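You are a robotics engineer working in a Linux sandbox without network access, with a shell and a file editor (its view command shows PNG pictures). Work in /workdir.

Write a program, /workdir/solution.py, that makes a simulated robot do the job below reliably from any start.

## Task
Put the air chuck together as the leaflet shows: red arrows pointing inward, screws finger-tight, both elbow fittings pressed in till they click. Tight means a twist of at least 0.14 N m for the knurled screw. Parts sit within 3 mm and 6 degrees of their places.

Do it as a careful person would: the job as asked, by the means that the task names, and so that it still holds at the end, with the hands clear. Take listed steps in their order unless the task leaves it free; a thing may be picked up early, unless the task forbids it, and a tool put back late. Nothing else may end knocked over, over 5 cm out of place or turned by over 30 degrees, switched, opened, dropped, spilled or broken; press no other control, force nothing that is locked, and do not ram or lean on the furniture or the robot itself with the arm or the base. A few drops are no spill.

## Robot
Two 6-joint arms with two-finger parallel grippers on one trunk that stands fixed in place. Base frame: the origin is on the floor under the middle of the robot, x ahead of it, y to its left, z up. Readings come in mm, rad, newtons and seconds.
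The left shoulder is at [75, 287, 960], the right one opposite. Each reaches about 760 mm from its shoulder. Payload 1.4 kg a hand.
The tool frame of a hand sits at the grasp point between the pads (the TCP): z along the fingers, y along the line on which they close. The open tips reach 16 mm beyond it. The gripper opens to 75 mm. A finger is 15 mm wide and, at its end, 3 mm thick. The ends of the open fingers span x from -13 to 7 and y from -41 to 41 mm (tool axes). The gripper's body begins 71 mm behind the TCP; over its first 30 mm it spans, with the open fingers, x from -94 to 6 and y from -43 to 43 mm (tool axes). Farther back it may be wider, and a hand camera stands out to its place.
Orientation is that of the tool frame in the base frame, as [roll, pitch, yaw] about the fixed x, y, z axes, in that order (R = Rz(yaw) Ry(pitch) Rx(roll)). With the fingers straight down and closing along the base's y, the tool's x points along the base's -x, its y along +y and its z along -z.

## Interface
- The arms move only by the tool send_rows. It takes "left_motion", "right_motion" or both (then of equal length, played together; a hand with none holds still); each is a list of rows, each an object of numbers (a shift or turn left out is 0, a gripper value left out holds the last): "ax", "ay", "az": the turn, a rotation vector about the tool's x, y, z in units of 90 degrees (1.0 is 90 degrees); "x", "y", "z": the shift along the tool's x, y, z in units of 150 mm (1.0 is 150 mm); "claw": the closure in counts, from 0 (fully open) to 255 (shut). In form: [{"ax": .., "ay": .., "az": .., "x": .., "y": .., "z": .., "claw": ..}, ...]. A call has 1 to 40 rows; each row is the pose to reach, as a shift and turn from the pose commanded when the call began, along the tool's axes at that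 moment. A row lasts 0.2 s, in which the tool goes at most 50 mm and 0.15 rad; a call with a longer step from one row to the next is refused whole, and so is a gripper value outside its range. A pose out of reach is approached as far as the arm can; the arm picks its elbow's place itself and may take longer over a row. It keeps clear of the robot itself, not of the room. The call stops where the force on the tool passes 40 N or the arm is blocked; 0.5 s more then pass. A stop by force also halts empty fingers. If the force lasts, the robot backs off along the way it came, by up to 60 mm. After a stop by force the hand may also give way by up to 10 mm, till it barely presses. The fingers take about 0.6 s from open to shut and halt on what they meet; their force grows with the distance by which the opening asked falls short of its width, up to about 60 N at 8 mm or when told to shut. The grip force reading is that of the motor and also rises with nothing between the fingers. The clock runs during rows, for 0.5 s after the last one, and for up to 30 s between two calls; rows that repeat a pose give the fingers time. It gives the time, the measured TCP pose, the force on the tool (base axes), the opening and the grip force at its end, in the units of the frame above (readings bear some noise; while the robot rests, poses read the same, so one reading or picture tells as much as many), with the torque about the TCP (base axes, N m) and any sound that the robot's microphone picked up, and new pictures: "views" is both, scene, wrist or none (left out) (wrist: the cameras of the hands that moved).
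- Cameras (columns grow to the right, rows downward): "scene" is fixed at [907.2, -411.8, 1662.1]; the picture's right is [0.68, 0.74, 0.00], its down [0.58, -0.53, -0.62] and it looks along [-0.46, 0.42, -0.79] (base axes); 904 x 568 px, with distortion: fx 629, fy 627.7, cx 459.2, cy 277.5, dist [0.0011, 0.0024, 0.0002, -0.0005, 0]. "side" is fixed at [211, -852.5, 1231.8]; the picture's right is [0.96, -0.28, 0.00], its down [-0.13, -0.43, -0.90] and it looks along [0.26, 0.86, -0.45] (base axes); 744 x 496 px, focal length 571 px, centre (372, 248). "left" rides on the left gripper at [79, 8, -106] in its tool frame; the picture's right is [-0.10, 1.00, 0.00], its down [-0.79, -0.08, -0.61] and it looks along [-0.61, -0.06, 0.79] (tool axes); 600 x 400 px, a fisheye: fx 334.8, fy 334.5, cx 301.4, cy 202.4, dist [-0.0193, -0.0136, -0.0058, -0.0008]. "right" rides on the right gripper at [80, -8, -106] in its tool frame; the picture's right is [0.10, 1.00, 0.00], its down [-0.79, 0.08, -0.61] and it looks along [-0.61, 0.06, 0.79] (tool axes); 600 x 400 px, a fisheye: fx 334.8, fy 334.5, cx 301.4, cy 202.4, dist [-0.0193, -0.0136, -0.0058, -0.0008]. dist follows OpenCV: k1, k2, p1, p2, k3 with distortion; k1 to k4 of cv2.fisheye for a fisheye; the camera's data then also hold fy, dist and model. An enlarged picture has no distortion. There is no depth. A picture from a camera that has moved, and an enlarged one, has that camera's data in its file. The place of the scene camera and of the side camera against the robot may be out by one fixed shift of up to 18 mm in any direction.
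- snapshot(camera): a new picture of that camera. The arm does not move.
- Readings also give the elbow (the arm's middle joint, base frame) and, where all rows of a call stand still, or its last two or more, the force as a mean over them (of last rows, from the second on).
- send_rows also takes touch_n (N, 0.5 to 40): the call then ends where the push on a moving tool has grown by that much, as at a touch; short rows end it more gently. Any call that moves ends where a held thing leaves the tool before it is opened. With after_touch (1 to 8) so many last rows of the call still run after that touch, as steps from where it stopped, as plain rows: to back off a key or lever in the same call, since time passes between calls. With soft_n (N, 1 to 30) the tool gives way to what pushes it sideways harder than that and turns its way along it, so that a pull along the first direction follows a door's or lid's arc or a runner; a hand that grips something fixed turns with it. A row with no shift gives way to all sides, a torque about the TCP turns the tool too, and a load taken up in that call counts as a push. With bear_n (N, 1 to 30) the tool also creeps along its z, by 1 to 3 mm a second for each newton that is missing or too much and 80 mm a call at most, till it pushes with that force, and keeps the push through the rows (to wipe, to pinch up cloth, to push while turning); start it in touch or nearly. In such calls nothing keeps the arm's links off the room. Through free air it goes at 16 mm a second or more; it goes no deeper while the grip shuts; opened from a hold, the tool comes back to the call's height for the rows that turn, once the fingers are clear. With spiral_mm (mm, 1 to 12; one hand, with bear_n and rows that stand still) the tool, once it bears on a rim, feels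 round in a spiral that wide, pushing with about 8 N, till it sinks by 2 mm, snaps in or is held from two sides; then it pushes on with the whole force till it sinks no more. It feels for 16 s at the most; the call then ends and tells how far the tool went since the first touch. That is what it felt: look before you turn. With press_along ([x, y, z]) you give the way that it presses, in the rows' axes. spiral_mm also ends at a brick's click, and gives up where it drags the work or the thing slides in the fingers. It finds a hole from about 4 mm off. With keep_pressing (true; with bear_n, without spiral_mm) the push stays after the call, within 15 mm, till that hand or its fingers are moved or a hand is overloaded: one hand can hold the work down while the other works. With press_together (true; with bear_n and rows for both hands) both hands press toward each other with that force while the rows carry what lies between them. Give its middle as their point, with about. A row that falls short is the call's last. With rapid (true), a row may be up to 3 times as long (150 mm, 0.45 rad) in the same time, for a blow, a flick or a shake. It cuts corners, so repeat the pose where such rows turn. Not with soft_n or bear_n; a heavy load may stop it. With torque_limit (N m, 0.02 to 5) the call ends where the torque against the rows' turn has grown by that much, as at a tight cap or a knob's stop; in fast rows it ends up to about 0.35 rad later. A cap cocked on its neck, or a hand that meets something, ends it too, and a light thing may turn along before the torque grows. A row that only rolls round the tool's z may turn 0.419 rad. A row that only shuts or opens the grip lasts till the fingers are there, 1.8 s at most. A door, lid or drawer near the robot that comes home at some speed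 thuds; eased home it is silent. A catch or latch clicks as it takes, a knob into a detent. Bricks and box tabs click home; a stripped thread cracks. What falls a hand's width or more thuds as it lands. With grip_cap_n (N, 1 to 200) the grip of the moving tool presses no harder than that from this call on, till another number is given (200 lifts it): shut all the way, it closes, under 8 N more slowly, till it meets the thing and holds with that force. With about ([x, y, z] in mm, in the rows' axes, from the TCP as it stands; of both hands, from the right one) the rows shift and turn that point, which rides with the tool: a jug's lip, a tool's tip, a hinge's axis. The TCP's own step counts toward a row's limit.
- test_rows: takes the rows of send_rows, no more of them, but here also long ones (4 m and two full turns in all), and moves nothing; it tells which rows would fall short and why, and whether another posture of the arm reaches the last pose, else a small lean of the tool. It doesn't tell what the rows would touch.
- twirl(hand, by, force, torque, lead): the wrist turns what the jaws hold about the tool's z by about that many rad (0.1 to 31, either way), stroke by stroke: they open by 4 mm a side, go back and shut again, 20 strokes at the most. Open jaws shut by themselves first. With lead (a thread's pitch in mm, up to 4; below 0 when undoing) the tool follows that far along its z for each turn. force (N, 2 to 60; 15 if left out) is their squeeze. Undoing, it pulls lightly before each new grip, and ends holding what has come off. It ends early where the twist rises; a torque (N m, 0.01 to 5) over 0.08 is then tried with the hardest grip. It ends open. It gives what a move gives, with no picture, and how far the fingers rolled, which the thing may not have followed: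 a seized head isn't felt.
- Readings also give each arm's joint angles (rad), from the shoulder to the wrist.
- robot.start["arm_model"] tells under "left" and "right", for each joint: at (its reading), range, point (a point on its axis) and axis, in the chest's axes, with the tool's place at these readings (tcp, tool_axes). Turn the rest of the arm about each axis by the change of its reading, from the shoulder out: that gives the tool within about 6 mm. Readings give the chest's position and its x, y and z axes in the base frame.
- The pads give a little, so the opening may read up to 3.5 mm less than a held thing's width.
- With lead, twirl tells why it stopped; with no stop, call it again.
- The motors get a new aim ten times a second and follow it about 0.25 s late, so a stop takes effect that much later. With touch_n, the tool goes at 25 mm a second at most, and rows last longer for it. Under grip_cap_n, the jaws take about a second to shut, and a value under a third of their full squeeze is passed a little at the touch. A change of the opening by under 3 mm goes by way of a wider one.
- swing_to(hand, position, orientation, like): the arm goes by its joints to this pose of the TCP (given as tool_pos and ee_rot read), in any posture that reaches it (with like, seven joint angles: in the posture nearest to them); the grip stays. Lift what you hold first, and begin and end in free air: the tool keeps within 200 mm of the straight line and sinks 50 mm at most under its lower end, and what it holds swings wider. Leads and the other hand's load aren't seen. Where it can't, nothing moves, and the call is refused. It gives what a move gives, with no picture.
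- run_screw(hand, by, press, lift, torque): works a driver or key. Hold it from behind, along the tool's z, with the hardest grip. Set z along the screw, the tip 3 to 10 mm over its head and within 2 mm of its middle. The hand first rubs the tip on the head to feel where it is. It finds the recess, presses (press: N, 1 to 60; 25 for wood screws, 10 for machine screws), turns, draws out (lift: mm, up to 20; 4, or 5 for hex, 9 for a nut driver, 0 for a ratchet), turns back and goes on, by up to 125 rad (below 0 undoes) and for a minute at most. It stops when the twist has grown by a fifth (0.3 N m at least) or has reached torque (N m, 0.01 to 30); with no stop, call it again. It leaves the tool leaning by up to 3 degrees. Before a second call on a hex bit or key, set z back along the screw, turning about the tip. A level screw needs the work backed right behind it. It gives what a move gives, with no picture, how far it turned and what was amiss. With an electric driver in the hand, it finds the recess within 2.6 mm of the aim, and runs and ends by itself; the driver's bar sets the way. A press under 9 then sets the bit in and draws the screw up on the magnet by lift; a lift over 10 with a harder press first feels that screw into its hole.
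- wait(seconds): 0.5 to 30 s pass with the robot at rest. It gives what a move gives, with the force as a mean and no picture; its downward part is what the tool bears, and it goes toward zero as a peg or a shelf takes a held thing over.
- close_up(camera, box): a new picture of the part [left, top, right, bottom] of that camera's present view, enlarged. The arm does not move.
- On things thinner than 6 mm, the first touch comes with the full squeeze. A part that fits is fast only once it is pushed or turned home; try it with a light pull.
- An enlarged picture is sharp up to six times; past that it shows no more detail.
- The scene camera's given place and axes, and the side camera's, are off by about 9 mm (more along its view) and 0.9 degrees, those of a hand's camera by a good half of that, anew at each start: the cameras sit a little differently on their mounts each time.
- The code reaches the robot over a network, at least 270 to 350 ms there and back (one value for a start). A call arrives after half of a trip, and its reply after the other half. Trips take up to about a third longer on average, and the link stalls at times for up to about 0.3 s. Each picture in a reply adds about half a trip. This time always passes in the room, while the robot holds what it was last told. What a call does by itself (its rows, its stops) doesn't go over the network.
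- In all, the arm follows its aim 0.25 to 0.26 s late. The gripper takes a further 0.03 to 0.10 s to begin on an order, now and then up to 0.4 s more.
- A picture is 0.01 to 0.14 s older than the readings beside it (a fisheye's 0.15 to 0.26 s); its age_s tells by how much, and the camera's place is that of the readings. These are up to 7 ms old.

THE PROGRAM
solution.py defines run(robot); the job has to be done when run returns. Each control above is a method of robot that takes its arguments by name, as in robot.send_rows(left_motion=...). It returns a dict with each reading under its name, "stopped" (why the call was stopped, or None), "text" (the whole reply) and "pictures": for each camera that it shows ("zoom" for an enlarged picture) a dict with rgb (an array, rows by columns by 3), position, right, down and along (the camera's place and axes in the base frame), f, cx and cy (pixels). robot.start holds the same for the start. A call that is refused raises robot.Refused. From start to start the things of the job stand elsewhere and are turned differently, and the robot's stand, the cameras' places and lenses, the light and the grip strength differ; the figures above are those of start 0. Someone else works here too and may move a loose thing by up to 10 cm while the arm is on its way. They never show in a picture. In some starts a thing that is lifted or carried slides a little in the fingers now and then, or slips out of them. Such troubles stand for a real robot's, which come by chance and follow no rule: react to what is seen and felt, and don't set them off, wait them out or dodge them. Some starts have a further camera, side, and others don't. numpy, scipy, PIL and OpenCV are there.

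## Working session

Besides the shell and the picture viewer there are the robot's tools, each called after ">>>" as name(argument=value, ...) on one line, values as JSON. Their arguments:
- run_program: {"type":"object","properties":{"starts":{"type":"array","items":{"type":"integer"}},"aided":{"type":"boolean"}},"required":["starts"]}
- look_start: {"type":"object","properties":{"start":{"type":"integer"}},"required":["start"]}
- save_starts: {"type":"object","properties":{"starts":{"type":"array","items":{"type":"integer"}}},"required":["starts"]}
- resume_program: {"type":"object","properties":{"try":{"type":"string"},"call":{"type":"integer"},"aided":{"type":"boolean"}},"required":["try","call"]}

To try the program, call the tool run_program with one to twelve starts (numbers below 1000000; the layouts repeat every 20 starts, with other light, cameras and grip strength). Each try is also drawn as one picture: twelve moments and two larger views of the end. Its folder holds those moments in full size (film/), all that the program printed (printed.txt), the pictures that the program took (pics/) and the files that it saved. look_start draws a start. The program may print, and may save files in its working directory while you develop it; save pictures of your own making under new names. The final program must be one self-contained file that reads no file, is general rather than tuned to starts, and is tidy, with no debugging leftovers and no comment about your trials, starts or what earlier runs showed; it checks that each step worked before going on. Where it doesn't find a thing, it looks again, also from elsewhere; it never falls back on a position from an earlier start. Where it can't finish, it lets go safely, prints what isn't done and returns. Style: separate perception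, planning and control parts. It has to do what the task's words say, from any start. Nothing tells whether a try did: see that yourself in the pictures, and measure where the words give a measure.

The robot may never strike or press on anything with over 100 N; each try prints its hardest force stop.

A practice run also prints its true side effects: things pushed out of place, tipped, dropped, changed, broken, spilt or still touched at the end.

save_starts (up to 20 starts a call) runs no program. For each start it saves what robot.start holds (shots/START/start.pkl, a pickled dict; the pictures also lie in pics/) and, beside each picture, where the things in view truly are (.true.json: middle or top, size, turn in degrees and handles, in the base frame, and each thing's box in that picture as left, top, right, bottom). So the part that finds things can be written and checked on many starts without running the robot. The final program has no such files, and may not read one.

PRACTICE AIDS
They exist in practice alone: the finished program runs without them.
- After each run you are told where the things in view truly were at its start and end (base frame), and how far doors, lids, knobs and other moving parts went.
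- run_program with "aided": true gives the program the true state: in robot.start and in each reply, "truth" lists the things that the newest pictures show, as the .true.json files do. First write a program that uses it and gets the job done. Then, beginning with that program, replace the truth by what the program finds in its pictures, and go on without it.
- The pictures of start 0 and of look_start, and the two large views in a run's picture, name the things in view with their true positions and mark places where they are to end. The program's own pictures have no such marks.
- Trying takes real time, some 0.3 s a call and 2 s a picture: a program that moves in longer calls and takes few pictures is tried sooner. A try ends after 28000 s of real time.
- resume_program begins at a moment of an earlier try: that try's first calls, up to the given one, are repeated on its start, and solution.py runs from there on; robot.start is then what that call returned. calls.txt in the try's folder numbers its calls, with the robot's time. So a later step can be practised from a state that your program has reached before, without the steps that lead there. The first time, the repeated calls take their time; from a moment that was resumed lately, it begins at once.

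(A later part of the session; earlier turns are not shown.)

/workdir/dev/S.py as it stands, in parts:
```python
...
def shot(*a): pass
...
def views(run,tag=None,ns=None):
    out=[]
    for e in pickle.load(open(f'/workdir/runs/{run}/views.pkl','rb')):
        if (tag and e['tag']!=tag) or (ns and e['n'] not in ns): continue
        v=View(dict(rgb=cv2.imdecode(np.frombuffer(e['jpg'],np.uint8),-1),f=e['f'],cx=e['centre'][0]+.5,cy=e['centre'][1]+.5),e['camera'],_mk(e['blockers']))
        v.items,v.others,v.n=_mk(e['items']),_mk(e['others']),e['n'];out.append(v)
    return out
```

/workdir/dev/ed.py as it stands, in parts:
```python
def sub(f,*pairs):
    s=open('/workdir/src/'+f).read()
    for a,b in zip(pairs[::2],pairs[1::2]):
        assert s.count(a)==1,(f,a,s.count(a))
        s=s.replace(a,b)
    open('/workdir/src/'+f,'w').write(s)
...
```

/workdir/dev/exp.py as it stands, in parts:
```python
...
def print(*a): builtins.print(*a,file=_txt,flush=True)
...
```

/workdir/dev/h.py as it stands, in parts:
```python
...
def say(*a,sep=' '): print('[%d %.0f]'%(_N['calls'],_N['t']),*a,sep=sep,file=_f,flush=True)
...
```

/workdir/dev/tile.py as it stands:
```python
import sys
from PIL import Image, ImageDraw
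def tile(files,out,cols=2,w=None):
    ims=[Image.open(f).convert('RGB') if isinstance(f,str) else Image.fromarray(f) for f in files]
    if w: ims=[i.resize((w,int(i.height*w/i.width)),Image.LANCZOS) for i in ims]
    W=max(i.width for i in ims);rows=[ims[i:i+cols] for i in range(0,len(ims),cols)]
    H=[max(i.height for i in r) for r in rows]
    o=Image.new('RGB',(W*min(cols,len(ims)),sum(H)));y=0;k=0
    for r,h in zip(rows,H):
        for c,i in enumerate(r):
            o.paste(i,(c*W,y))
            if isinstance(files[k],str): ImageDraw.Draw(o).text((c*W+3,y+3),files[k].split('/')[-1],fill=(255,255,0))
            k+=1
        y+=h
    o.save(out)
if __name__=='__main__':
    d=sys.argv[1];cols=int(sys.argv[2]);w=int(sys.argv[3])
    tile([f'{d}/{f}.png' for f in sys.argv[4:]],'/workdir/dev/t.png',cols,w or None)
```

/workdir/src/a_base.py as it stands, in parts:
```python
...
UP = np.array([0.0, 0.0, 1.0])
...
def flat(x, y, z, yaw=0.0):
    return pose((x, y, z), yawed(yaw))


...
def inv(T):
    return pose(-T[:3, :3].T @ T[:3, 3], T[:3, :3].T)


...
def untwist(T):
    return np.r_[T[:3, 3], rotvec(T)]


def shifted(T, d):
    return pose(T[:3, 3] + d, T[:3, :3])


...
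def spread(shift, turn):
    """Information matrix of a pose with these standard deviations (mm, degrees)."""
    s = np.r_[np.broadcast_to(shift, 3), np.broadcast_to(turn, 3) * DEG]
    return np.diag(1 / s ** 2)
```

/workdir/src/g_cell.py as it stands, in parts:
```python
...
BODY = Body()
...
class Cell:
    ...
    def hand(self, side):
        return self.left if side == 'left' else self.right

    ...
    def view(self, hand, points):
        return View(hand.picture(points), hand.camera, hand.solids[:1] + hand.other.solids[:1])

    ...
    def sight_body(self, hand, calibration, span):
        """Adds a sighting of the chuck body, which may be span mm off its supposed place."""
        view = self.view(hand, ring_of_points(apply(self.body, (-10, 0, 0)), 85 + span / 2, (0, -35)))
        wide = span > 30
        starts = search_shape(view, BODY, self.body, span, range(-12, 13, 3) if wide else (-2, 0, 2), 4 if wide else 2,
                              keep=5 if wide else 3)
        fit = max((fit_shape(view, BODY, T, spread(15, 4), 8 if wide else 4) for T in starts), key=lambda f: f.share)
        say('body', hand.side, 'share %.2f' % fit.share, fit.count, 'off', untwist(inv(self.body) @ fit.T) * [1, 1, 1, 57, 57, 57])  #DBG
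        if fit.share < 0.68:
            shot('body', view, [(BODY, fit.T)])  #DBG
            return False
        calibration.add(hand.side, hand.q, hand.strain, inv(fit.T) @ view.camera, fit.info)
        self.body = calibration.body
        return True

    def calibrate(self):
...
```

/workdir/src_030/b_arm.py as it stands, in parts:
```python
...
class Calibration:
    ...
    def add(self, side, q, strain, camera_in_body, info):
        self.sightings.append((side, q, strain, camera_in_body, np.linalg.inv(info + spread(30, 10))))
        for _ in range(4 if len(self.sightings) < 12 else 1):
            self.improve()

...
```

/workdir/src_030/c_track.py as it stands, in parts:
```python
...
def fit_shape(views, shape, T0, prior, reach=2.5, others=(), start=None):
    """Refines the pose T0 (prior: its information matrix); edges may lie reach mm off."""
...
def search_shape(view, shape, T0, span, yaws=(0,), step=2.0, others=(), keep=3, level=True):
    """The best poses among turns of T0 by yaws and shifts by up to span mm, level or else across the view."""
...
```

```bash
cd /workdir; cat src/a_base.py src/b_arm.py; cat dev/h.py
```

```text
"""Puts the air chuck together with two arms, by the leaflet's steps.

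Perception fits the edges of the known parts to pictures of the hand cameras. Planning chooses grips, view points and
paths. Control leads the soft joints, and handles and screws the parts. The job checks each part before the next.
"""

from contextlib import suppress

import cv2
import numpy as np
from scipy.spatial.transform import Rotation

# ======================================================================================
# Geometry helpers. Lengths are in mm; a pose is a 4 x 4 matrix.
# ======================================================================================

UP = np.array([0.0, 0.0, 1.0])
DEG = np.pi / 180


def pose(p=(0, 0, 0), R=None):
    T = np.eye(4)
    T[:3, 3] = p
    if R is not None:
        T[:3, :3] = R
    return T


def rot(v):
    return cv2.Rodrigues(np.asarray(v, float))[0]


def rotvec(R):
    return Rotation.from_matrix(R[:3, :3]).as_rotvec()


def yawed(degrees):
    return rot(UP * degrees * DEG)


def flat(x, y, z, yaw=0.0):
    return pose((x, y, z), yawed(yaw))


def yaw_of(T):
    return np.arctan2(T[1, 0] - T[0, 1], T[0, 0] + T[1, 1]) / DEG


def tilt_of(T):
    return np.arccos(np.clip(T[2, 2], -1, 1)) / DEG


def wrap(degrees, period=360.0):
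    return (degrees + period / 2) % period - period / 2


def inv(T):
    return pose(-T[:3, :3].T @ T[:3, 3], T[:3, :3].T)


def apply(T, P):
    return np.asarray(P, float) @ T[:3, :3].T + T[:3, 3]


def twist(d):
    """The pose of a shift d[:3] and a turn d[3:]."""
    return pose(d[:3], rot(d[3:]))


def untwist(T):
    return np.r_[T[:3, 3], rotvec(T)]


def shifted(T, d):
    return pose(T[:3, 3] + d, T[:3, :3])


def turned(T, v, about):
    """T turned by the rotation vector v about a point, both in the base frame."""
    R = rot(v)
    return pose(about - R @ about, R) @ T


def norm(v):
    return float(np.linalg.norm(v))


def unit(v):
    return np.asarray(v, float) / max(norm(v), 1e-9)


def spread(shift, turn):
    """Information matrix of a pose with these standard deviations (mm, degrees)."""
    s = np.r_[np.broadcast_to(shift, 3), np.broadcast_to(turn, 3) * DEG]
    return np.diag(1 / s ** 2)



# ======================================================================================
# The robot's own geometry, and its calibration from pictures of the chuck body
# ======================================================================================

UPPER_ARM, FOREARM, FOREARM_BEND, WRIST_LINK = 264.0, np.hypot(60, 245), np.arctan2(60, 245), 74.0
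WRIST_IN_TOOL = np.array([-44.0, 0.0, -166.3])
FINGERTIP = np.array([3.0, 0.0, 16.0])
FINGER_CORNER = np.array([7.0, 0.0, 16.0])
# The elbow stays well bent: near the straight, the joints' friction reads as a great force on the tool.
JOINT_LOW = np.array([-2.5, -1.4, 0.57, -1.50, 0.15, -2.02])
ELBOW_RESERVE = np.array([0, 0, 0.09, 0, 0, 0])
JOINT_HIGH = np.array([2.5, 2.0, 2.90, 1.50, 2.98, 2.02])


def tool_turn(heading, tilt):
    """Fingers down, leaning by tilt so that they point toward heading; they close on the level."""
    return yawed(heading) @ rot([0, -tilt * DEG, 0]) @ np.diag([-1.0, 1.0, -1.0])


def heading_of(T):
    return np.arctan2(-T[0, 1], T[1, 1]) / DEG


class Linkage:
    """Nominal kinematics of one arm."""

    def __init__(self, side):
        g = self.sign = 1.0 if side == 'left' else -1.0
        self.points = np.array([[60, 0, 920], [80, 0, 960], [80, 0, 1224], [20, 0, 1469], [20, 0, 1543],
                                [20, 0, 1543]]) + [0, 300 * g, 0]
        self.axes = np.array([[0, 0, -g], [0, 1, 0], [0, 1, 0], [0, 1, 0], [-g, 0, 0], [0, 1, 0]])
        R = np.array([[1, 0, 0], [0, 0, -g], [0, g, 0]])
        self.tool = pose(self.points[5] - R @ WRIST_IN_TOOL, R)

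    def frames(self, q):
        """The tool's pose, and a point and the axis of each joint."""
        R, p, points, axes = np.eye(3), np.zeros(3), [], []
        for point, axis, angle in zip(self.points, self.axes, q):
            points.append(R @ point + p)
            axes.append(R @ axis)
            R = R @ rot(axis * angle)
            p = points[-1] - R @ point
        return pose(p, R) @ self.tool, np.array(points), np.array(axes)

    def forward(self, q):
        return self.frames(q)[0]

    def jacobian(self, q, at):
        _, points, axes = self.frames(q)
        return np.vstack([np.cross(axes, at - points).T, axes.T])

    def inverse(self, T):
        """Joint angles for a tool pose; the arm comes out straight if the pose is too far."""
        g, x, z = self.sign, T[:3, 0], T[:3, 2]
        wrist = apply(T, WRIST_IN_TOOL) - self.points[0] * [1, 1, 0]
        azimuth = np.arctan2(wrist[1], wrist[0])
        out, across = yawed(azimuth / DEG)[:, :2].T
        pitch = np.arctan2(z @ out, z[2]) % (2 * np.pi)
        r = wrist @ out - 20 - WRIST_LINK * np.sin(pitch)
        h = wrist[2] - 960 - WRIST_LINK * np.cos(pitch)
        bend = np.arccos(np.clip((r * r + h * h - UPPER_ARM ** 2 - FOREARM ** 2) / (2 * UPPER_ARM * FOREARM), -1, 1))
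        shoulder = np.arctan2(r, h) - np.arctan2(FOREARM * np.sin(bend), UPPER_ARM + FOREARM * np.cos(bend))
        elbow = bend + FOREARM_BEND
        m = out * np.cos(pitch) - UP * np.sin(pitch)
        return np.array([-g * azimuth, shoulder, elbow, pitch - shoulder - elbow,
                         np.arccos(np.clip(-g * z @ across, -1, 1)), np.arctan2(-g * x @ np.cross(z, m), x @ m)])

    def weight_torques(self, q):
        """Rough torques (N m) of the arm's own weight."""
        T, P, A = self.frames(q)
        centres = np.array([(P[1] + P[2]) / 2, (P[2] + P[3]) / 2, (P[3] + P[4]) / 2, P[4], apply(T, [-44, 0, -90])])
        masses = np.triu(np.tile([1.2, 1.0, 0.5, 0.4, 0.7], (6, 1)), -1)
        levers = masses @ centres - masses.sum(1, keepdims=True) * P
        return np.sum(A * np.cross(levers, -9.81e-3 * UP), axis=1)


def joint_room(q):
    """How far the nearest joint is from its limit (rad); below zero is out of reach."""
    return float(np.min(np.minimum(q - JOINT_LOW - ELBOW_RESERVE, JOINT_HIGH - q)))


def within_limits(q):
    return np.clip(q, JOINT_LOW + 0.01, JOINT_HIGH - 0.01)


class ArmModel:
    """Where the tool and the camera truly are, given what the motors read.

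    The unknowns are, per joint, an offset, a sag under weight and a play, and the camera's seat.
    """

    USUAL = np.r_[np.zeros(6), [0, 0.5, 1, 7, 7, 3], [2.4, 1.2, 0.5, 0.3, 1.6, 0.6], np.zeros(6)] * np.repeat([1e-3, 1], [18, 6])
    SCATTER = np.r_[np.full(6, 0.04), np.array([1, 1, 2, 3, 3, 3, 1.5, 1, 1, 1.5, 1.5, 1.5]) * 1e-3, 4, 4, 8, [0.008] * 3]

    def __init__(self, side, mount):
        self.linkage = Linkage(side)
        self.nominal_mount = mount
        self.values = self.USUAL.copy()

    @property
    def mount(self):
        return self.nominal_mount @ twist(self.values[18:])

    def effects(self, q, strain):
        return np.array([np.ones(6), self.linkage.weight_torques(q), -np.tanh(strain / 0.002)])

    def true_joints(self, q, strain):
        return q + np.sum(self.effects(q, strain) * self.values[:18].reshape(3, 6), axis=0)

    def tool(self, q, strain=np.zeros(6)):
        return self.linkage.forward(self.true_joints(q, strain))

    def room(self, T):
        """How far the tool pose T keeps the joints from their limits."""
        return joint_room(self.linkage.inverse(T) - self.values[:6])

    def joints(self, T, strain=np.zeros(6)):
        """The readings at which the tool truly has the pose T."""
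        q = true = self.linkage.inverse(T)
        q = q - self.values[:6]
        return q + true - self.true_joints(q, strain)

    def reach(self, T, strain=np.zeros(6)):
        """The readings that take the fingertips to their place in the pose T; the tool leans out if that is too far."""
        tip = apply(T, FINGERTIP)
        axis = unit(np.cross(tip - self.linkage.points[0], UP))
        for lean in np.r_[0:10:0.25, 10:35]:
            q = self.joints(turned(T, axis * lean * DEG, tip), strain)
            if q[2] > JOINT_LOW[2] + 0.01:
                break
        return within_limits(q)


def screws_of(points, axes):
    """Twists about the origin of turns about these lines, as columns."""
    return np.vstack([np.cross(points, axes).T, axes.T])


class Calibration:
    """Least-squares fit of both arms' models and of the chuck body's place to all sightings of it."""

    def __init__(self, models, place):
        self.models, self.sightings, self.seats = models, [], {}
        self.guess = np.r_[place, 0.0]
        self.place = self.guess.copy()

    @property
    def body(self):
        return flat(*self.place[:3], self.place[3] / DEG)

    def add(self, side, q, strain, camera_in_body, info):
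        self.sightings.append((side, q, strain, camera_in_body, np.linalg.inv(info + spread(30, 10))))
        for _ in range(4 if len(self.sightings) < 12 else 1):
            self.improve()

    def add_seat(self, side, camera_in_tool, info):
        """Takes in a sighting of the hand's own fingers."""
        covariance = np.linalg.inv(info + spread(30, 10)) + np.linalg.inv(spread(0.2, 0.7))
        self.seats[side] = camera_in_tool, np.linalg.inv(covariance)
        for _ in range(2):
            self.improve()

    def improve(self):
        sides = list(self.models)
        scatter = np.r_[ArmModel.SCATTER, ArmModel.SCATTER, 60, 60, 2, 0.2]
        off = np.concatenate([self.models[s].values - ArmModel.USUAL for s in sides] + [self.place - self.guess])
        H, pull, to_body = np.diag(scatter ** -2.0), -off / scatter ** 2, inv(self.body)
        for side, q, strain, seen, covariance in self.sightings:
            model, first = self.models[side], 24 * sides.index(side)
            T, P, A = model.linkage.frames(model.true_joints(q, strain))
            camera = to_body @ T @ model.mount
            joints = screws_of(apply(to_body, P), A @ to_body[:3, :3].T)
            J = np.zeros((6, 52))
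            J[:, first:first + 18] = np.tile(joints, 3) * model.effects(q, strain).ravel()
            J[:3, first + 18:first + 21] = camera[:3, :3]
            J[:, first + 21:first + 24] = screws_of(camera[:3, 3], camera[:3, :3].T)
            J[:3, 48:51], J[5, 51] = -to_body[:3, :3], -1
            error = untwist(seen @ inv(camera))
            W = np.linalg.inv(4 * covariance + 1e-6 * joints @ joints.T + np.linalg.inv(spread(0.2, 0.05)))
            W = W / (1 + error @ W @ error / 40) if len(self.sightings) > 10 else W
            H += J.T @ W @ J
            pull += J.T @ W @ error
        for side, (seen, W) in self.seats.items():
            mount, first = self.models[side].mount, 24 * sides.index(side) + 18
            J = np.c_[np.r_[mount[:3, :3], np.zeros((3, 3))], screws_of(mount[:3, 3], mount[:3, :3].T)]
            H[first:first + 6, first:first + 6] += J.T @ W @ J
            pull[first:first + 6] += J.T @ W @ untwist(seen @ inv(mount))
        step = np.linalg.solve(H, pull)
        for k, side in enumerate(sides):
            self.models[side].values += step[24 * k:24 * k + 24]
        self.place += step[48:]


# ---- development harness (not part of the final program)
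import pickle,traceback,base64,zlib,time as _time,os
np.set_printoptions(precision=2,suppress=True,linewidth=220)
_f=open('log.txt','w');_N=dict(calls=0,t=0,pic=0,t0=_time.time());VIEWS=[];TRACE=[]
def say(*a,sep=' '): print('[%d %.0f]'%(_N['calls'],_N['t']),*a,sep=sep,file=_f,flush=True)
class Counted:
    def __init__(s,r): s.r=r;s.start=r.start;s.Refused=r.Refused
    def __getattr__(s,k):
        if k.startswith('__'): raise AttributeError(k)
        def call(**kw):
            if _time.time()-_N['t0']>LIMIT: raise RuntimeError('real time is up')
            _N['calls']+=1;r=getattr(s.r,k)(**kw);_N['t']=r.get('t',_N['t'])
            odd=[l for l in r.get('text','').splitlines() if not l.startswith(('t:','left_','right_','chest ','left joints','right joints'))]
            if odd and k not in('close_up','snapshot'): say('TEXT',str(odd).replace('; the commanded pose is now the measured one',''))
            return r
        return call
def shot(tag,view,items,others=()):
    _N['pic']+=1;im=np.ascontiguousarray(np.clip((view.rgb/255.)**.75*255,0,255).astype('u1'))
    for it,col in zip(items,[(255,0,255),(0,255,0)]+[(0,255,255),(255,255,0)]*20):
        P,D,W=visible_edges(view,*it,[i for i in items if i is not it]+list(others))
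        for u in view.project(apply(it[1],P)): cv2.circle(im,(int(u[0]*16),int(u[1]*16)),13,col,-1,cv2.LINE_AA,4)
    cv2.imwrite('s%03d.jpg'%_N['pic'],im[...,::-1],[cv2.IMWRITE_JPEG_QUALITY,85]);say('   shot',_N['pic'],tag)
    pk=lambda L:[(type(s).__name__,getattr(s,'width',None),T) for s,T in L]
    VIEWS.append(dict(n=_N['pic'],tag=tag,jpg=cv2.imencode('.jpg',view.rgb,[cv2.IMWRITE_JPEG_QUALITY,95])[1].tobytes(),f=view.f,centre=view.centre,camera=view.camera,blockers=pk(view.blockers),items=pk(items),others=pk(others)))
_HK=('q','aim','leads','way','fix','width','shut','adrift')
def _th(t): return t and (t.kind.name,{k:v for k,v in vars(t).items() if k not in('kind','bumps')})
def _un(t):
    if not t: return None
    o=Thing([k for k in KINDS if k.name==t[0]][0],None);vars(o).update(t[1]);return o
def checkpoint(cell,name):
    s=dict(calls=_N['calls'],cell={k:v for k,v in vars(cell).items() if k not in('left','right','hands','loose','fitted','missing')},missing=[_th(t) for t in cell.missing],loose=[_th(t) for t in cell.loose],fitted=[_th(t) for t in cell.fitted],
        hands=[dict({k:getattr(h,k) for k in _HK},lens=h.lens,frame=h.frame,mount=h.model.nominal_mount,values=h.model.values,load=_th(h.load)) for h in cell.hands])
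    pickle.dump(s,open('cp_%s.pkl'%name,'wb'));say('CHECKPOINT',name,'real %.0f cpu %.0f'%(_time.time()-_N['t0'],_time.process_time()))
def restore(robot):
    global CPNAME
    L={k:pickle.loads(zlib.decompress(base64.b64decode(v))) for k,v in STATE.items()}
    CPNAME=min(L,key=lambda k:sum(norm(d['q']-np.delete(robot.start[side+'_joint angles'],2)) for side,d in zip(('left','right'),L[k]['hands'])))
    s=L[CPNAME];cell=Cell.__new__(Cell);vars(cell).update(s['cell']);_N['calls']=s['calls'];hs=[]
    for side,d in zip(('left','right'),s['hands']):
        h=Hand.__new__(Hand);h.robot,h.side=robot,side;h.model=ArmModel(side,d['mount']);h.model.values=d['values'];h.linkage=h.model.linkage;h.lens,h.frame=d['lens'],d['frame']
        for k in _HK: setattr(h,k,d[k])
        h.load=_un(d['load']);h.heard='';hs.append(h)
    cell.left,cell.right=cell.hands=tuple(hs);hs[0].other,hs[1].other=hs[1],hs[0]
    cell.missing=[_un(t) for t in s['missing']];cell.loose=[_un(t) for t in s['loose']];cell.fitted=[_un(t) for t in s['fitted']];return cell
def run(robot):
    robot=Counted(robot)
    try: exp(restore(robot) if STATE else Cell(robot))
    except Exception: say(traceback.format_exc());print(traceback.format_exc().splitlines()[-1])
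    pickle.dump(TRACE,open('trace.pkl','wb'));pickle.dump(VIEWS,open('views.pkl','wb'))
LAYOUTS={0: [619, 408, 595, -257, 642, 214], 1: [587, 424, 606, -246, 633, 262], 2: [640, 416, 633, -264, 624, 209], 3: [689, 373, 638, -250, 622, 204], 4: [613, 404, 615, -223, 612, 224], 5: [553, 417, 604, -233, 609, 217], 6: [675, 409, 611, -258, 637, 213], 7: [674, 404, 629, -220, 630, 245], 8: [589, 405, 646, -252, 623, 211], 9: [587, 417, 651, -244, 653, 227], 10: [597, 391, 630, -225, 624, 209], 11: [638, 426, 633, -235, 646, 230], 12: [687, 386, 605, -275, 668, 195], 13: [628, 386, 627, -221, 628, 216], 14: [640, 403, 594, -254, 598, 235], 15: [621, 396, 601, -244, 569, 233], 16: [644, 387, 651, -253, 628, 203], 17: [660, 390, 644, -252, 616, 214], 18: [637, 396, 619, -281, 620, 225], 19: [658, 384, 623, -247, 641, 221]}
def which(cell):
    def cost(v): return sum(min([norm(t.T[:2,3]-cell.body[:2,3]+[565,0]-v[2*i:2*i+2]) for t in cell.loose if t.kind is k]+[50]) for i,k in enumerate((PISTON,COVER,RING)))
    return min(LAYOUTS,key=lambda k:cost(LAYOUTS[k]))
def snap_state(cell): return dict(body=cell.body,loose=[_th(t) for t in cell.loose],fitted=[_th(t) for t in cell.fitted])
def job_of(cell):
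    J=Job(cell)
    for st in J.stages:
        for seat in st: seat.thing=next((t for t in cell.fitted if t.kind is seat.kind and seat.holds(t.T)),None)
    return J
DROPS={}
_take=Handler.take
def _take_and_drop(self,thing,move):
    _take(self,thing,move);L=DROPS.get(thing.kind.name)
    u=L.pop(0) if L else None
    if u is None: return
    hand=self.cell.hand(move.grip.side)
    def drop():
        say('FORCED DROP',thing.kind.name,u,hand.carried[:3,3]);hand.play([hand.aim]*4,min(hand.width+14,75),grip_cap_n=200);hand.play([hand.aim]*3,0);raise Stopped('the held thing left the tool')
    if u==0: drop()
    def follow(path,*a,**k):
        del hand.follow;hand.follow(path[:max(int(len(path)*u),1)],*a,**k);drop()
    hand.follow=follow
Handler.take=_take_and_drop
LIMIT=3000
```

```bash
cd /workdir; cat > dev/k7.py <<'E'
from S import *
vs=views('032_start216','body')[:9]
body=flat(560,0,804)
for v in vs:
    t=time.time();out=[]
    for dz in (-45,-30,-15,0,15):
        starts=search_shape(v,BODY,shifted(body,UP*dz),80,range(-12,13,4),4,keep=2)
        fs=[fit_shape(v,BODY,T,spread(15,4),8) for T in starts]
        f=max(fs,key=lambda f:f.share)
        g=fit_shape(v,BODY,f.T,spread(15,4),8)
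        out.append((f.share,g.share,g))
    g=max(out,key=lambda o:o[1])[2]
    print(v.n,' '.join('%.2f>%.2f'%o[:2] for o in out),untwist(inv(body)@g.T)*[1,1,1,57,57,57],'%.1fs'%(time.time()-t))
E
cd dev; timeout 500 python k7.py
```

```text
1 0.82>0.82 0.82>0.82 0.82>0.82 0.30>0.82 0.22>0.22 [ -1.72  13.7  -20.94   4.71   4.05  -4.32] 6.9s
2 0.29>0.29 0.78>0.78 0.78>0.78 0.25>0.26 0.26>0.26 [  3.43   3.94 -18.     2.61   2.34  -3.65] 5.3s
3 0.33>0.44 0.79>0.80 0.79>0.80 0.34>0.52 0.27>0.30 [  2.45  15.16 -17.42   5.82   5.32  -3.75] 5.8s
4 0.26>0.29 0.79>0.81 0.81>0.81 0.23>0.24 0.22>0.22 [  5.82   9.55 -18.79   5.3    3.84  -3.76] 6.2s
5 0.30>0.31 0.83>0.83 0.83>0.83 0.23>0.23 0.18>0.18 [  4.31  10.19 -18.8    4.26   3.33  -4.02] 6.1s
6 0.78>0.78 0.78>0.78 0.53>0.78 0.43>0.77 0.23>0.22 [  0.53  12.29 -23.43   5.37   4.43  -4.28] 6.2s
7 0.82>0.82 0.82>0.82 0.82>0.82 0.23>0.23 0.18>0.19 [ -1.64  10.17 -27.14   4.09   3.08  -3.53] 8.1s
8 0.84>0.84 0.84>0.84 0.84>0.84 0.25>0.25 0.24>0.26 [  0.16  17.54 -21.87   5.77   4.27  -3.76] 7.1s
9 0.29>0.28 0.82>0.83 0.82>0.83 0.23>0.23 0.21>0.21 [  3.69  11.63 -22.14   4.91   3.29  -3.66] 6.5s
```

```bash
cd /workdir/dev; cat > e19.py <<'E'
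from ed import *
sub('g_cell','''        wide = span > 30
        starts = search_shape(view, BODY, self.body, span, range(-12, 13, 3) if wide else (-2, 0, 2), 4 if wide else 2,
                              keep=5 if wide else 3)
        fit = max((fit_shape(view, BODY, T, spread(15, 4), 8 if wide else 4) for T in starts), key=lambda f: f.share)
        say('body', hand.side, 'share %.2f' % fit.share, fit.count, 'off', untwist(inv(self.body) @ fit.T) * [1, 1, 1, 57, 57, 57])  #DBG
        if fit.share < 0.68:
            shot('body', view, [(BODY, fit.T)])  #DBG
            return False
        calibration.add(hand.side, hand.q, hand.strain, inv(fit.T) @ view.camera, fit.info)
        self.body = calibration.body
        return True
''','''        yaws, step = (range(-12, 13, 3), 4) if span > 30 else ((-2, 0, 2), 2)
        for z in (0, -15, 15, -30, 30, -45):
            starts = search_shape(view, BODY, shifted(self.body, UP * z), span, yaws, step, keep=step + 1)
            fit = max((fit_shape(view, BODY, T, spread(15, 4), 2 * step) for T in starts), key=lambda f: f.share)
            fit = fit_shape(view, BODY, fit.T, spread(15, 4), 2 * step)
            say('body', hand.side, z, 'share %.2f' % fit.share, fit.count, 'off', untwist(inv(self.body) @ fit.T) * [1, 1, 1, 57, 57, 57])  #DBG
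            if fit.share > 0.68:
                calibration.add(hand.side, hand.q, hand.strain, inv(fit.T) @ view.camera, fit.info)
                self.body = calibration.body
                return True
        shot('body', view, [(BODY, fit.T)])  #DBG
        return False
''')
E
cat ed.py; python e19.py; cd ..; cat src/i_job.py; cat dev/x11.py
```

```text
def sub(f,*pairs):
    s=open('/workdir/src/'+f).read()
    for a,b in zip(pairs[::2],pairs[1::2]):
        assert s.count(a)==1,(f,a,s.count(a))
        s=s.replace(a,b)
    open('/workdir/src/'+f,'w').write(s)
def cut(f,a,b,new):
    s=open('/workdir/src/'+f).read();i=s.index(a);j=s.index(b,i+1) if b else len(s);open('/workdir/src/'+f,'w').write(s[:i]+new+s[j:])


# ======================================================================================
# The job
# ======================================================================================

# The leaflet's steps, in stages of parts that stay in sight together: each with its seat in the chuck body's frame.
STAGES = [[(SPRING, flat(*at, -49)) for at in Body.POCKETS],
          [(PISTON, flat(0, 0, -29))],
          [(SLIDE, flat(0, 0, 0, yaw) @ flat(41.3, 0, -12.7)) for yaw in (90, -90)] + [(RING, flat(0, 0, Body.STEP))],
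          [(COVER, flat(0, 0, 0))],
          [(SCREW, flat(*at, -7)) for at in Body.SCREW_HOLES],
          [(BLOCK, flat(0, 0, 0, yaw) @ flat(42, 0, 5)) for yaw in (0, 90, -90, 180)]
          + [(ELBOW, flat(*at, Body.MANIFOLD)) for at in Body.PORTS]]


class Seat:
    """The place of one part in the chuck, and the thing that has been fitted there."""

    def __init__(self, cell, kind, place):
        self.cell, self.kind, self.place, self.thing = cell, kind, place, None

    @property
    def T(self):
        return self.cell.body @ self.place

    def holds(self, T, slack=1.0):
        """Whether a part in the pose T is in this seat; a screw need only stand in its hole."""
        off, turn = self.kind.misfit(T, self.T)
        if self.kind is SCREW:
            off[2] -= np.clip(off[2], 0, self.kind.proud)
        return norm(off) < (1.4 if self.kind is SLIDE else 2.2) * slack and turn < 4.8 * slack

    def holds_short(self, T):
        """Whether a part in the pose T is a slide that lies in this notch, but too far in."""
        short = -self.kind.misfit(T, self.T)[0][0]
        return self.kind is SLIDE and 0 < short < 9 and self.holds(T @ flat(short, 0, 0), 1.4)


class Job:
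    """Fills the seats in the leaflet's order.

    For the present seat, setbacks are the grips that have gone wrong, and pushes is how often a slide has been pushed.
    """

    def __init__(self, cell):
        self.cell, self.finder, self.handler = cell, Finder(cell), Handler(cell)
        self.stages = [[Seat(cell, *seat) for seat in stage] for stage in STAGES]
        self.hand, self.move, self.setbacks, self.pushes = cell.left, None, [], 0

    # ---- choosing

    def pick(self, seat):
        """The loose part for a seat: one that is in it already, else one that has been moved, else the nearest."""
        return min(self.finder.find(seat.kind),
                   key=lambda thing: (not seat.holds(thing.T), not thing.astray, not thing.handed, abs(thing.T[1, 3])))

    def spot(self, kind):
        """A free place on the bench before the chuck."""
        return np.array([self.cell.body[0, 3] - 150 - max(kind.shape.radius, 35), 0, self.cell.level(Body.BENCH)])

    def stops(self, thing):
        """The ways in which a part can be put down there, to be gripped anew."""
        cell, kind = self.cell, thing.kind
        solids = cell.solids(thing) + [level_solid(cell.level(Body.BENCH)), (Slab(999, 110), pose((0, 0, cell.level(TRAY))))]
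        poses = [flat(0, 0, 0, yaw) for yaw in range(0, kind.period or 1, 15) if not (kind.big or kind.proud)]
        if thing.tumbled:
            poses += [flat(0, 0, 0, yaw) @ T for T in kind.tumbles for yaw in range(0, 360, 30)]
        return [Place(kind, shifted(T, self.spot(kind)), solids, 30) for T in poses]

    def plan(self, thing, seat):
        """The next move that takes a thing toward a seat."""
        cell, kind = self.cell, thing.kind
        tilts = range(-122, 233, 6) if thing.tumbled else range(-20 * thing.astray, 57, 4)
        grips = all_grips(cell.models, kind.holds, tilts)
        for grip in grips:
            grip.cost += 0.25 * sum(map(grip.resembles, self.setbacks))
        near = cell.solids(thing) + [level_solid(thing.ground)] + thing.bumps
        goal = Place(kind, seat.T, cell.solids(thing), kind.depth + (55 if kind is SPRING else 14), seat=True)
        for solids in [near + [cell.trays_round(*thing.solid)]] * thing.astray + [near]:
            for most in (3,) if thing.tumbled else (0, 1, 2)[not thing.handed:]:
                start = Place(kind, thing.T, solids, 30)
                move = plan_route(kind, grips, start, goal, self.stops(thing), most, 18 * thing.tumbled)
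                if move:
                    g = move.grip; say('PLAN', kind.name, g.side, move.last, 'tilt %.0f hd %.0f %.0f' % (g.tilt, heading_of(move.start.T @ g.T), heading_of(move.end.T @ g.T)), g.hold.point, g.hold.width, 'spare %.1f %.1f' % (move.start.spare, move.end.spare), 'up', move.start.T[:3, 2].round(1), move.arrival[:3, 2].round(1))  #DBG
                    return move
        checkpoint(cell, 'nogrip%d' % _N['calls'])  #DBG
        cell.miss(thing)
        raise Failure(f'no grip takes the {kind.name} to its seat')

    # ---- single steps

    def deliver(self):
        """Takes the carried part to the end of the present move and leaves it there."""
        hand, end, kind = self.hand, self.move.end, self.hand.load.kind
        if self.move.last:
            self.handler.insert(hand, end.T, self.move.grip.hold)
            if kind is ELBOW:
                self.handler.click_in(hand)
            self.handler.let_go(hand, end.T, end.spare, kind.depth + (50 if kind is SPRING else 25))
        else:
            self.handler.set_down(hand, self.move.arrival, end.spare, end.T)

    def put_aside(self):
        """Puts the carried part back where it was taken or, if that was in the chuck, on the bench."""
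        T, kind = self.move.start.T, self.hand.load.kind
        if clearance(T[None, :3, 3], [(BODY, self.cell.body)]) < 22:
            T = flat(*self.spot(kind) - UP * kind.points[:, 2].min(), yaw_of(self.hand.carried))
        self.handler.set_down(self.hand, T, self.move.start.spare)

    def secure(self, thing, seat):
        """Checks a part that should be in its seat, and runs it down if it is a screw."""
        cell = self.cell
        thing.T = seat.T
        T = self.handler.inspect(self.hand, thing)
        if not seat.holds(T, 2 if thing.fast else 1):
            thing.T, thing.astray = T, True
            raise (Hopeless if thing.fast else Failure)(f'the {thing.kind.name} is not in its place')
        if thing.kind is SCREW:
            Screwing(cell, thing).run_down()
        cell.loose.remove(thing)
        cell.fitted.append(thing)
        seat.thing = thing

    def advance(self, seat):
        """Takes the next step toward filling a seat; returns whether it is filled."""
        if not self.hand.load:
            thing = self.pick(seat)
            if seat.holds(thing.T):
                self.secure(thing, seat)
                return True
            if seat.holds_short(thing.T) and self.pushes < 3:
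                self.pushes += 1
                self.hand = self.handler.push_home(thing, seat.T)
                return False
            self.move = self.plan(thing, seat)
            self.hand = self.cell.hand(self.move.grip.side)
            self.handler.take(thing, self.move)
        self.deliver()
        return False

    def prepare(self):
        self.cell.calibrate()
        self.finder.survey(self.cell.left, KINDS[:4])
        self.finder.survey(self.cell.right, KINDS[4:])
        return True

    # ---- going on after a failure

    def free_hands(self):
        """Takes note of a part that has left the fingers, and brings both hands up."""
        hand = self.hand
        if hand.load and not self.move.grip.hold.spans(hand.width):
            say('LOST', hand.load.kind.name, hand.carried[:3, 3], hand.width, hand.heard)  #DBG
            lost = Thing(hand.load.kind, hand.carried)
            lost.astray, hand.load = True, None
            self.cell.missing.append(lost)
        self.handler.part_hands()
        for hand in self.cell.hands:
            self.handler.withdraw(hand)

    def recover(self):
        self.free_hands()
        if self.hand.load and self.setbacks.count(self.move.grip) > 1:
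            self.put_aside()
        while self.cell.missing:
            self.finder.trace(self.cell.missing[-1])
            self.cell.missing.pop()

    def persist(self, step, tries):
        """Repeats a step till it returns true, and sets things right after each failure."""
        failure, self.move, self.setbacks, self.pushes = None, None, [], 0
        for _ in range(tries):
            try:
                if failure:
                    self.recover()
                failure = None
                if step():
                    return
            except Hopeless:
                raise
            except (Failure, ValueError, cv2.error) as error:
                say('FAILURE', error, '' if isinstance(error, Failure) else traceback.format_exc())  #DBG
                failure = error
                self.setbacks += [self.move.grip] if self.move else []
        raise Hopeless(failure or 'a part takes too many moves')

    # ---- the whole

    def fill(self, seat):
        """Fills a seat, or checks it again if it has been filled; returns whether a part had to be moved."""
        say('=== SEAT', seat.kind.name, seat.place[:3, 3], 'again' if seat.thing else '')  #DBG
        if seat.thing:
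            self.cell.fitted.remove(seat.thing)
            self.cell.loose.append(seat.thing)
            seat.thing = None
        self.persist(lambda: self.advance(seat), 18)
        checkpoint(self.cell, 'n%d' % len(self.cell.fitted))  #DBG
        return bool(self.move or self.pushes)

    def assemble(self, stage):
        """Fills a stage's seats, and looks again at each part that a later move may have disturbed."""
        waiting = list(stage)
        for _ in range(4 * len(stage)):
            seat = waiting.pop(0)
            if self.fill(seat):
                waiting += [other for other in stage if other.thing and other not in (seat, *waiting) and not other.thing.fast]
            if not waiting:
                return
        raise Hopeless('parts keep leaving their seats')

    def finish(self):
        """Leaves nothing in the fingers and takes both hands away."""
        self.free_hands()
        if self.hand.load:
            self.put_aside()
        for hand in self.cell.hands:
            self.cell.park(hand)

    def run(self):
        try:
            self.persist(self.prepare, 3)
            for stage in self.stages:
                self.assemble(stage)
        except Hopeless as reason:
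            print(f'Stopped: {reason}.')
        for _ in range(3):
            try:
                self.finish()
                break
            except Failure as reason:
                print(f'The hands are not clear yet: {reason}.')
        missing = [seat.kind.name for stage in self.stages for seat in stage if not seat.thing]
        print('Not fitted: ' + ', '.join(missing) + '.' if missing else 'The chuck is assembled.')


def run(robot):
    Job(Cell(robot)).run()
LIMIT=8000
def exp(cell):
    Job(cell).run()Traceback (most recent call last):
  File "/workdir/dev/e19.py", line 2, in <module>
    sub('g_cell','''        wide = span > 30
    ~~~^^^^^^^^^^^^^^^^^^^^^^^^^^^^^^^^^^^^^
            starts = search_shape(view, BODY, self.body, span, range(-12, 13, 3) if wide else (-2, 0, 2), 4 if wide else 2,
            ^^^^^^^^^^^^^^^^^^^^^^^^^^^^^^^^^^^^^^^^^^^^^^^^^^^^^^^^^^^^^^^^^^^^^^^^^^^^^^^^^^^^^^^^^^^^^^^^^^^^^^^^^^^^^^^
    ...<20 lines>...
            return False
            ^^^^^^^^^^^^
    ''')
    ^^^^
  File "/workdir/dev/ed.py", line 2, in sub
    s=open('/workdir/src/'+f).read()
      ~~~~^^^^^^^^^^^^^^^^^^^
FileNotFoundError: [Errno 2] No such file or directory: '/workdir/src/g_cell'
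```

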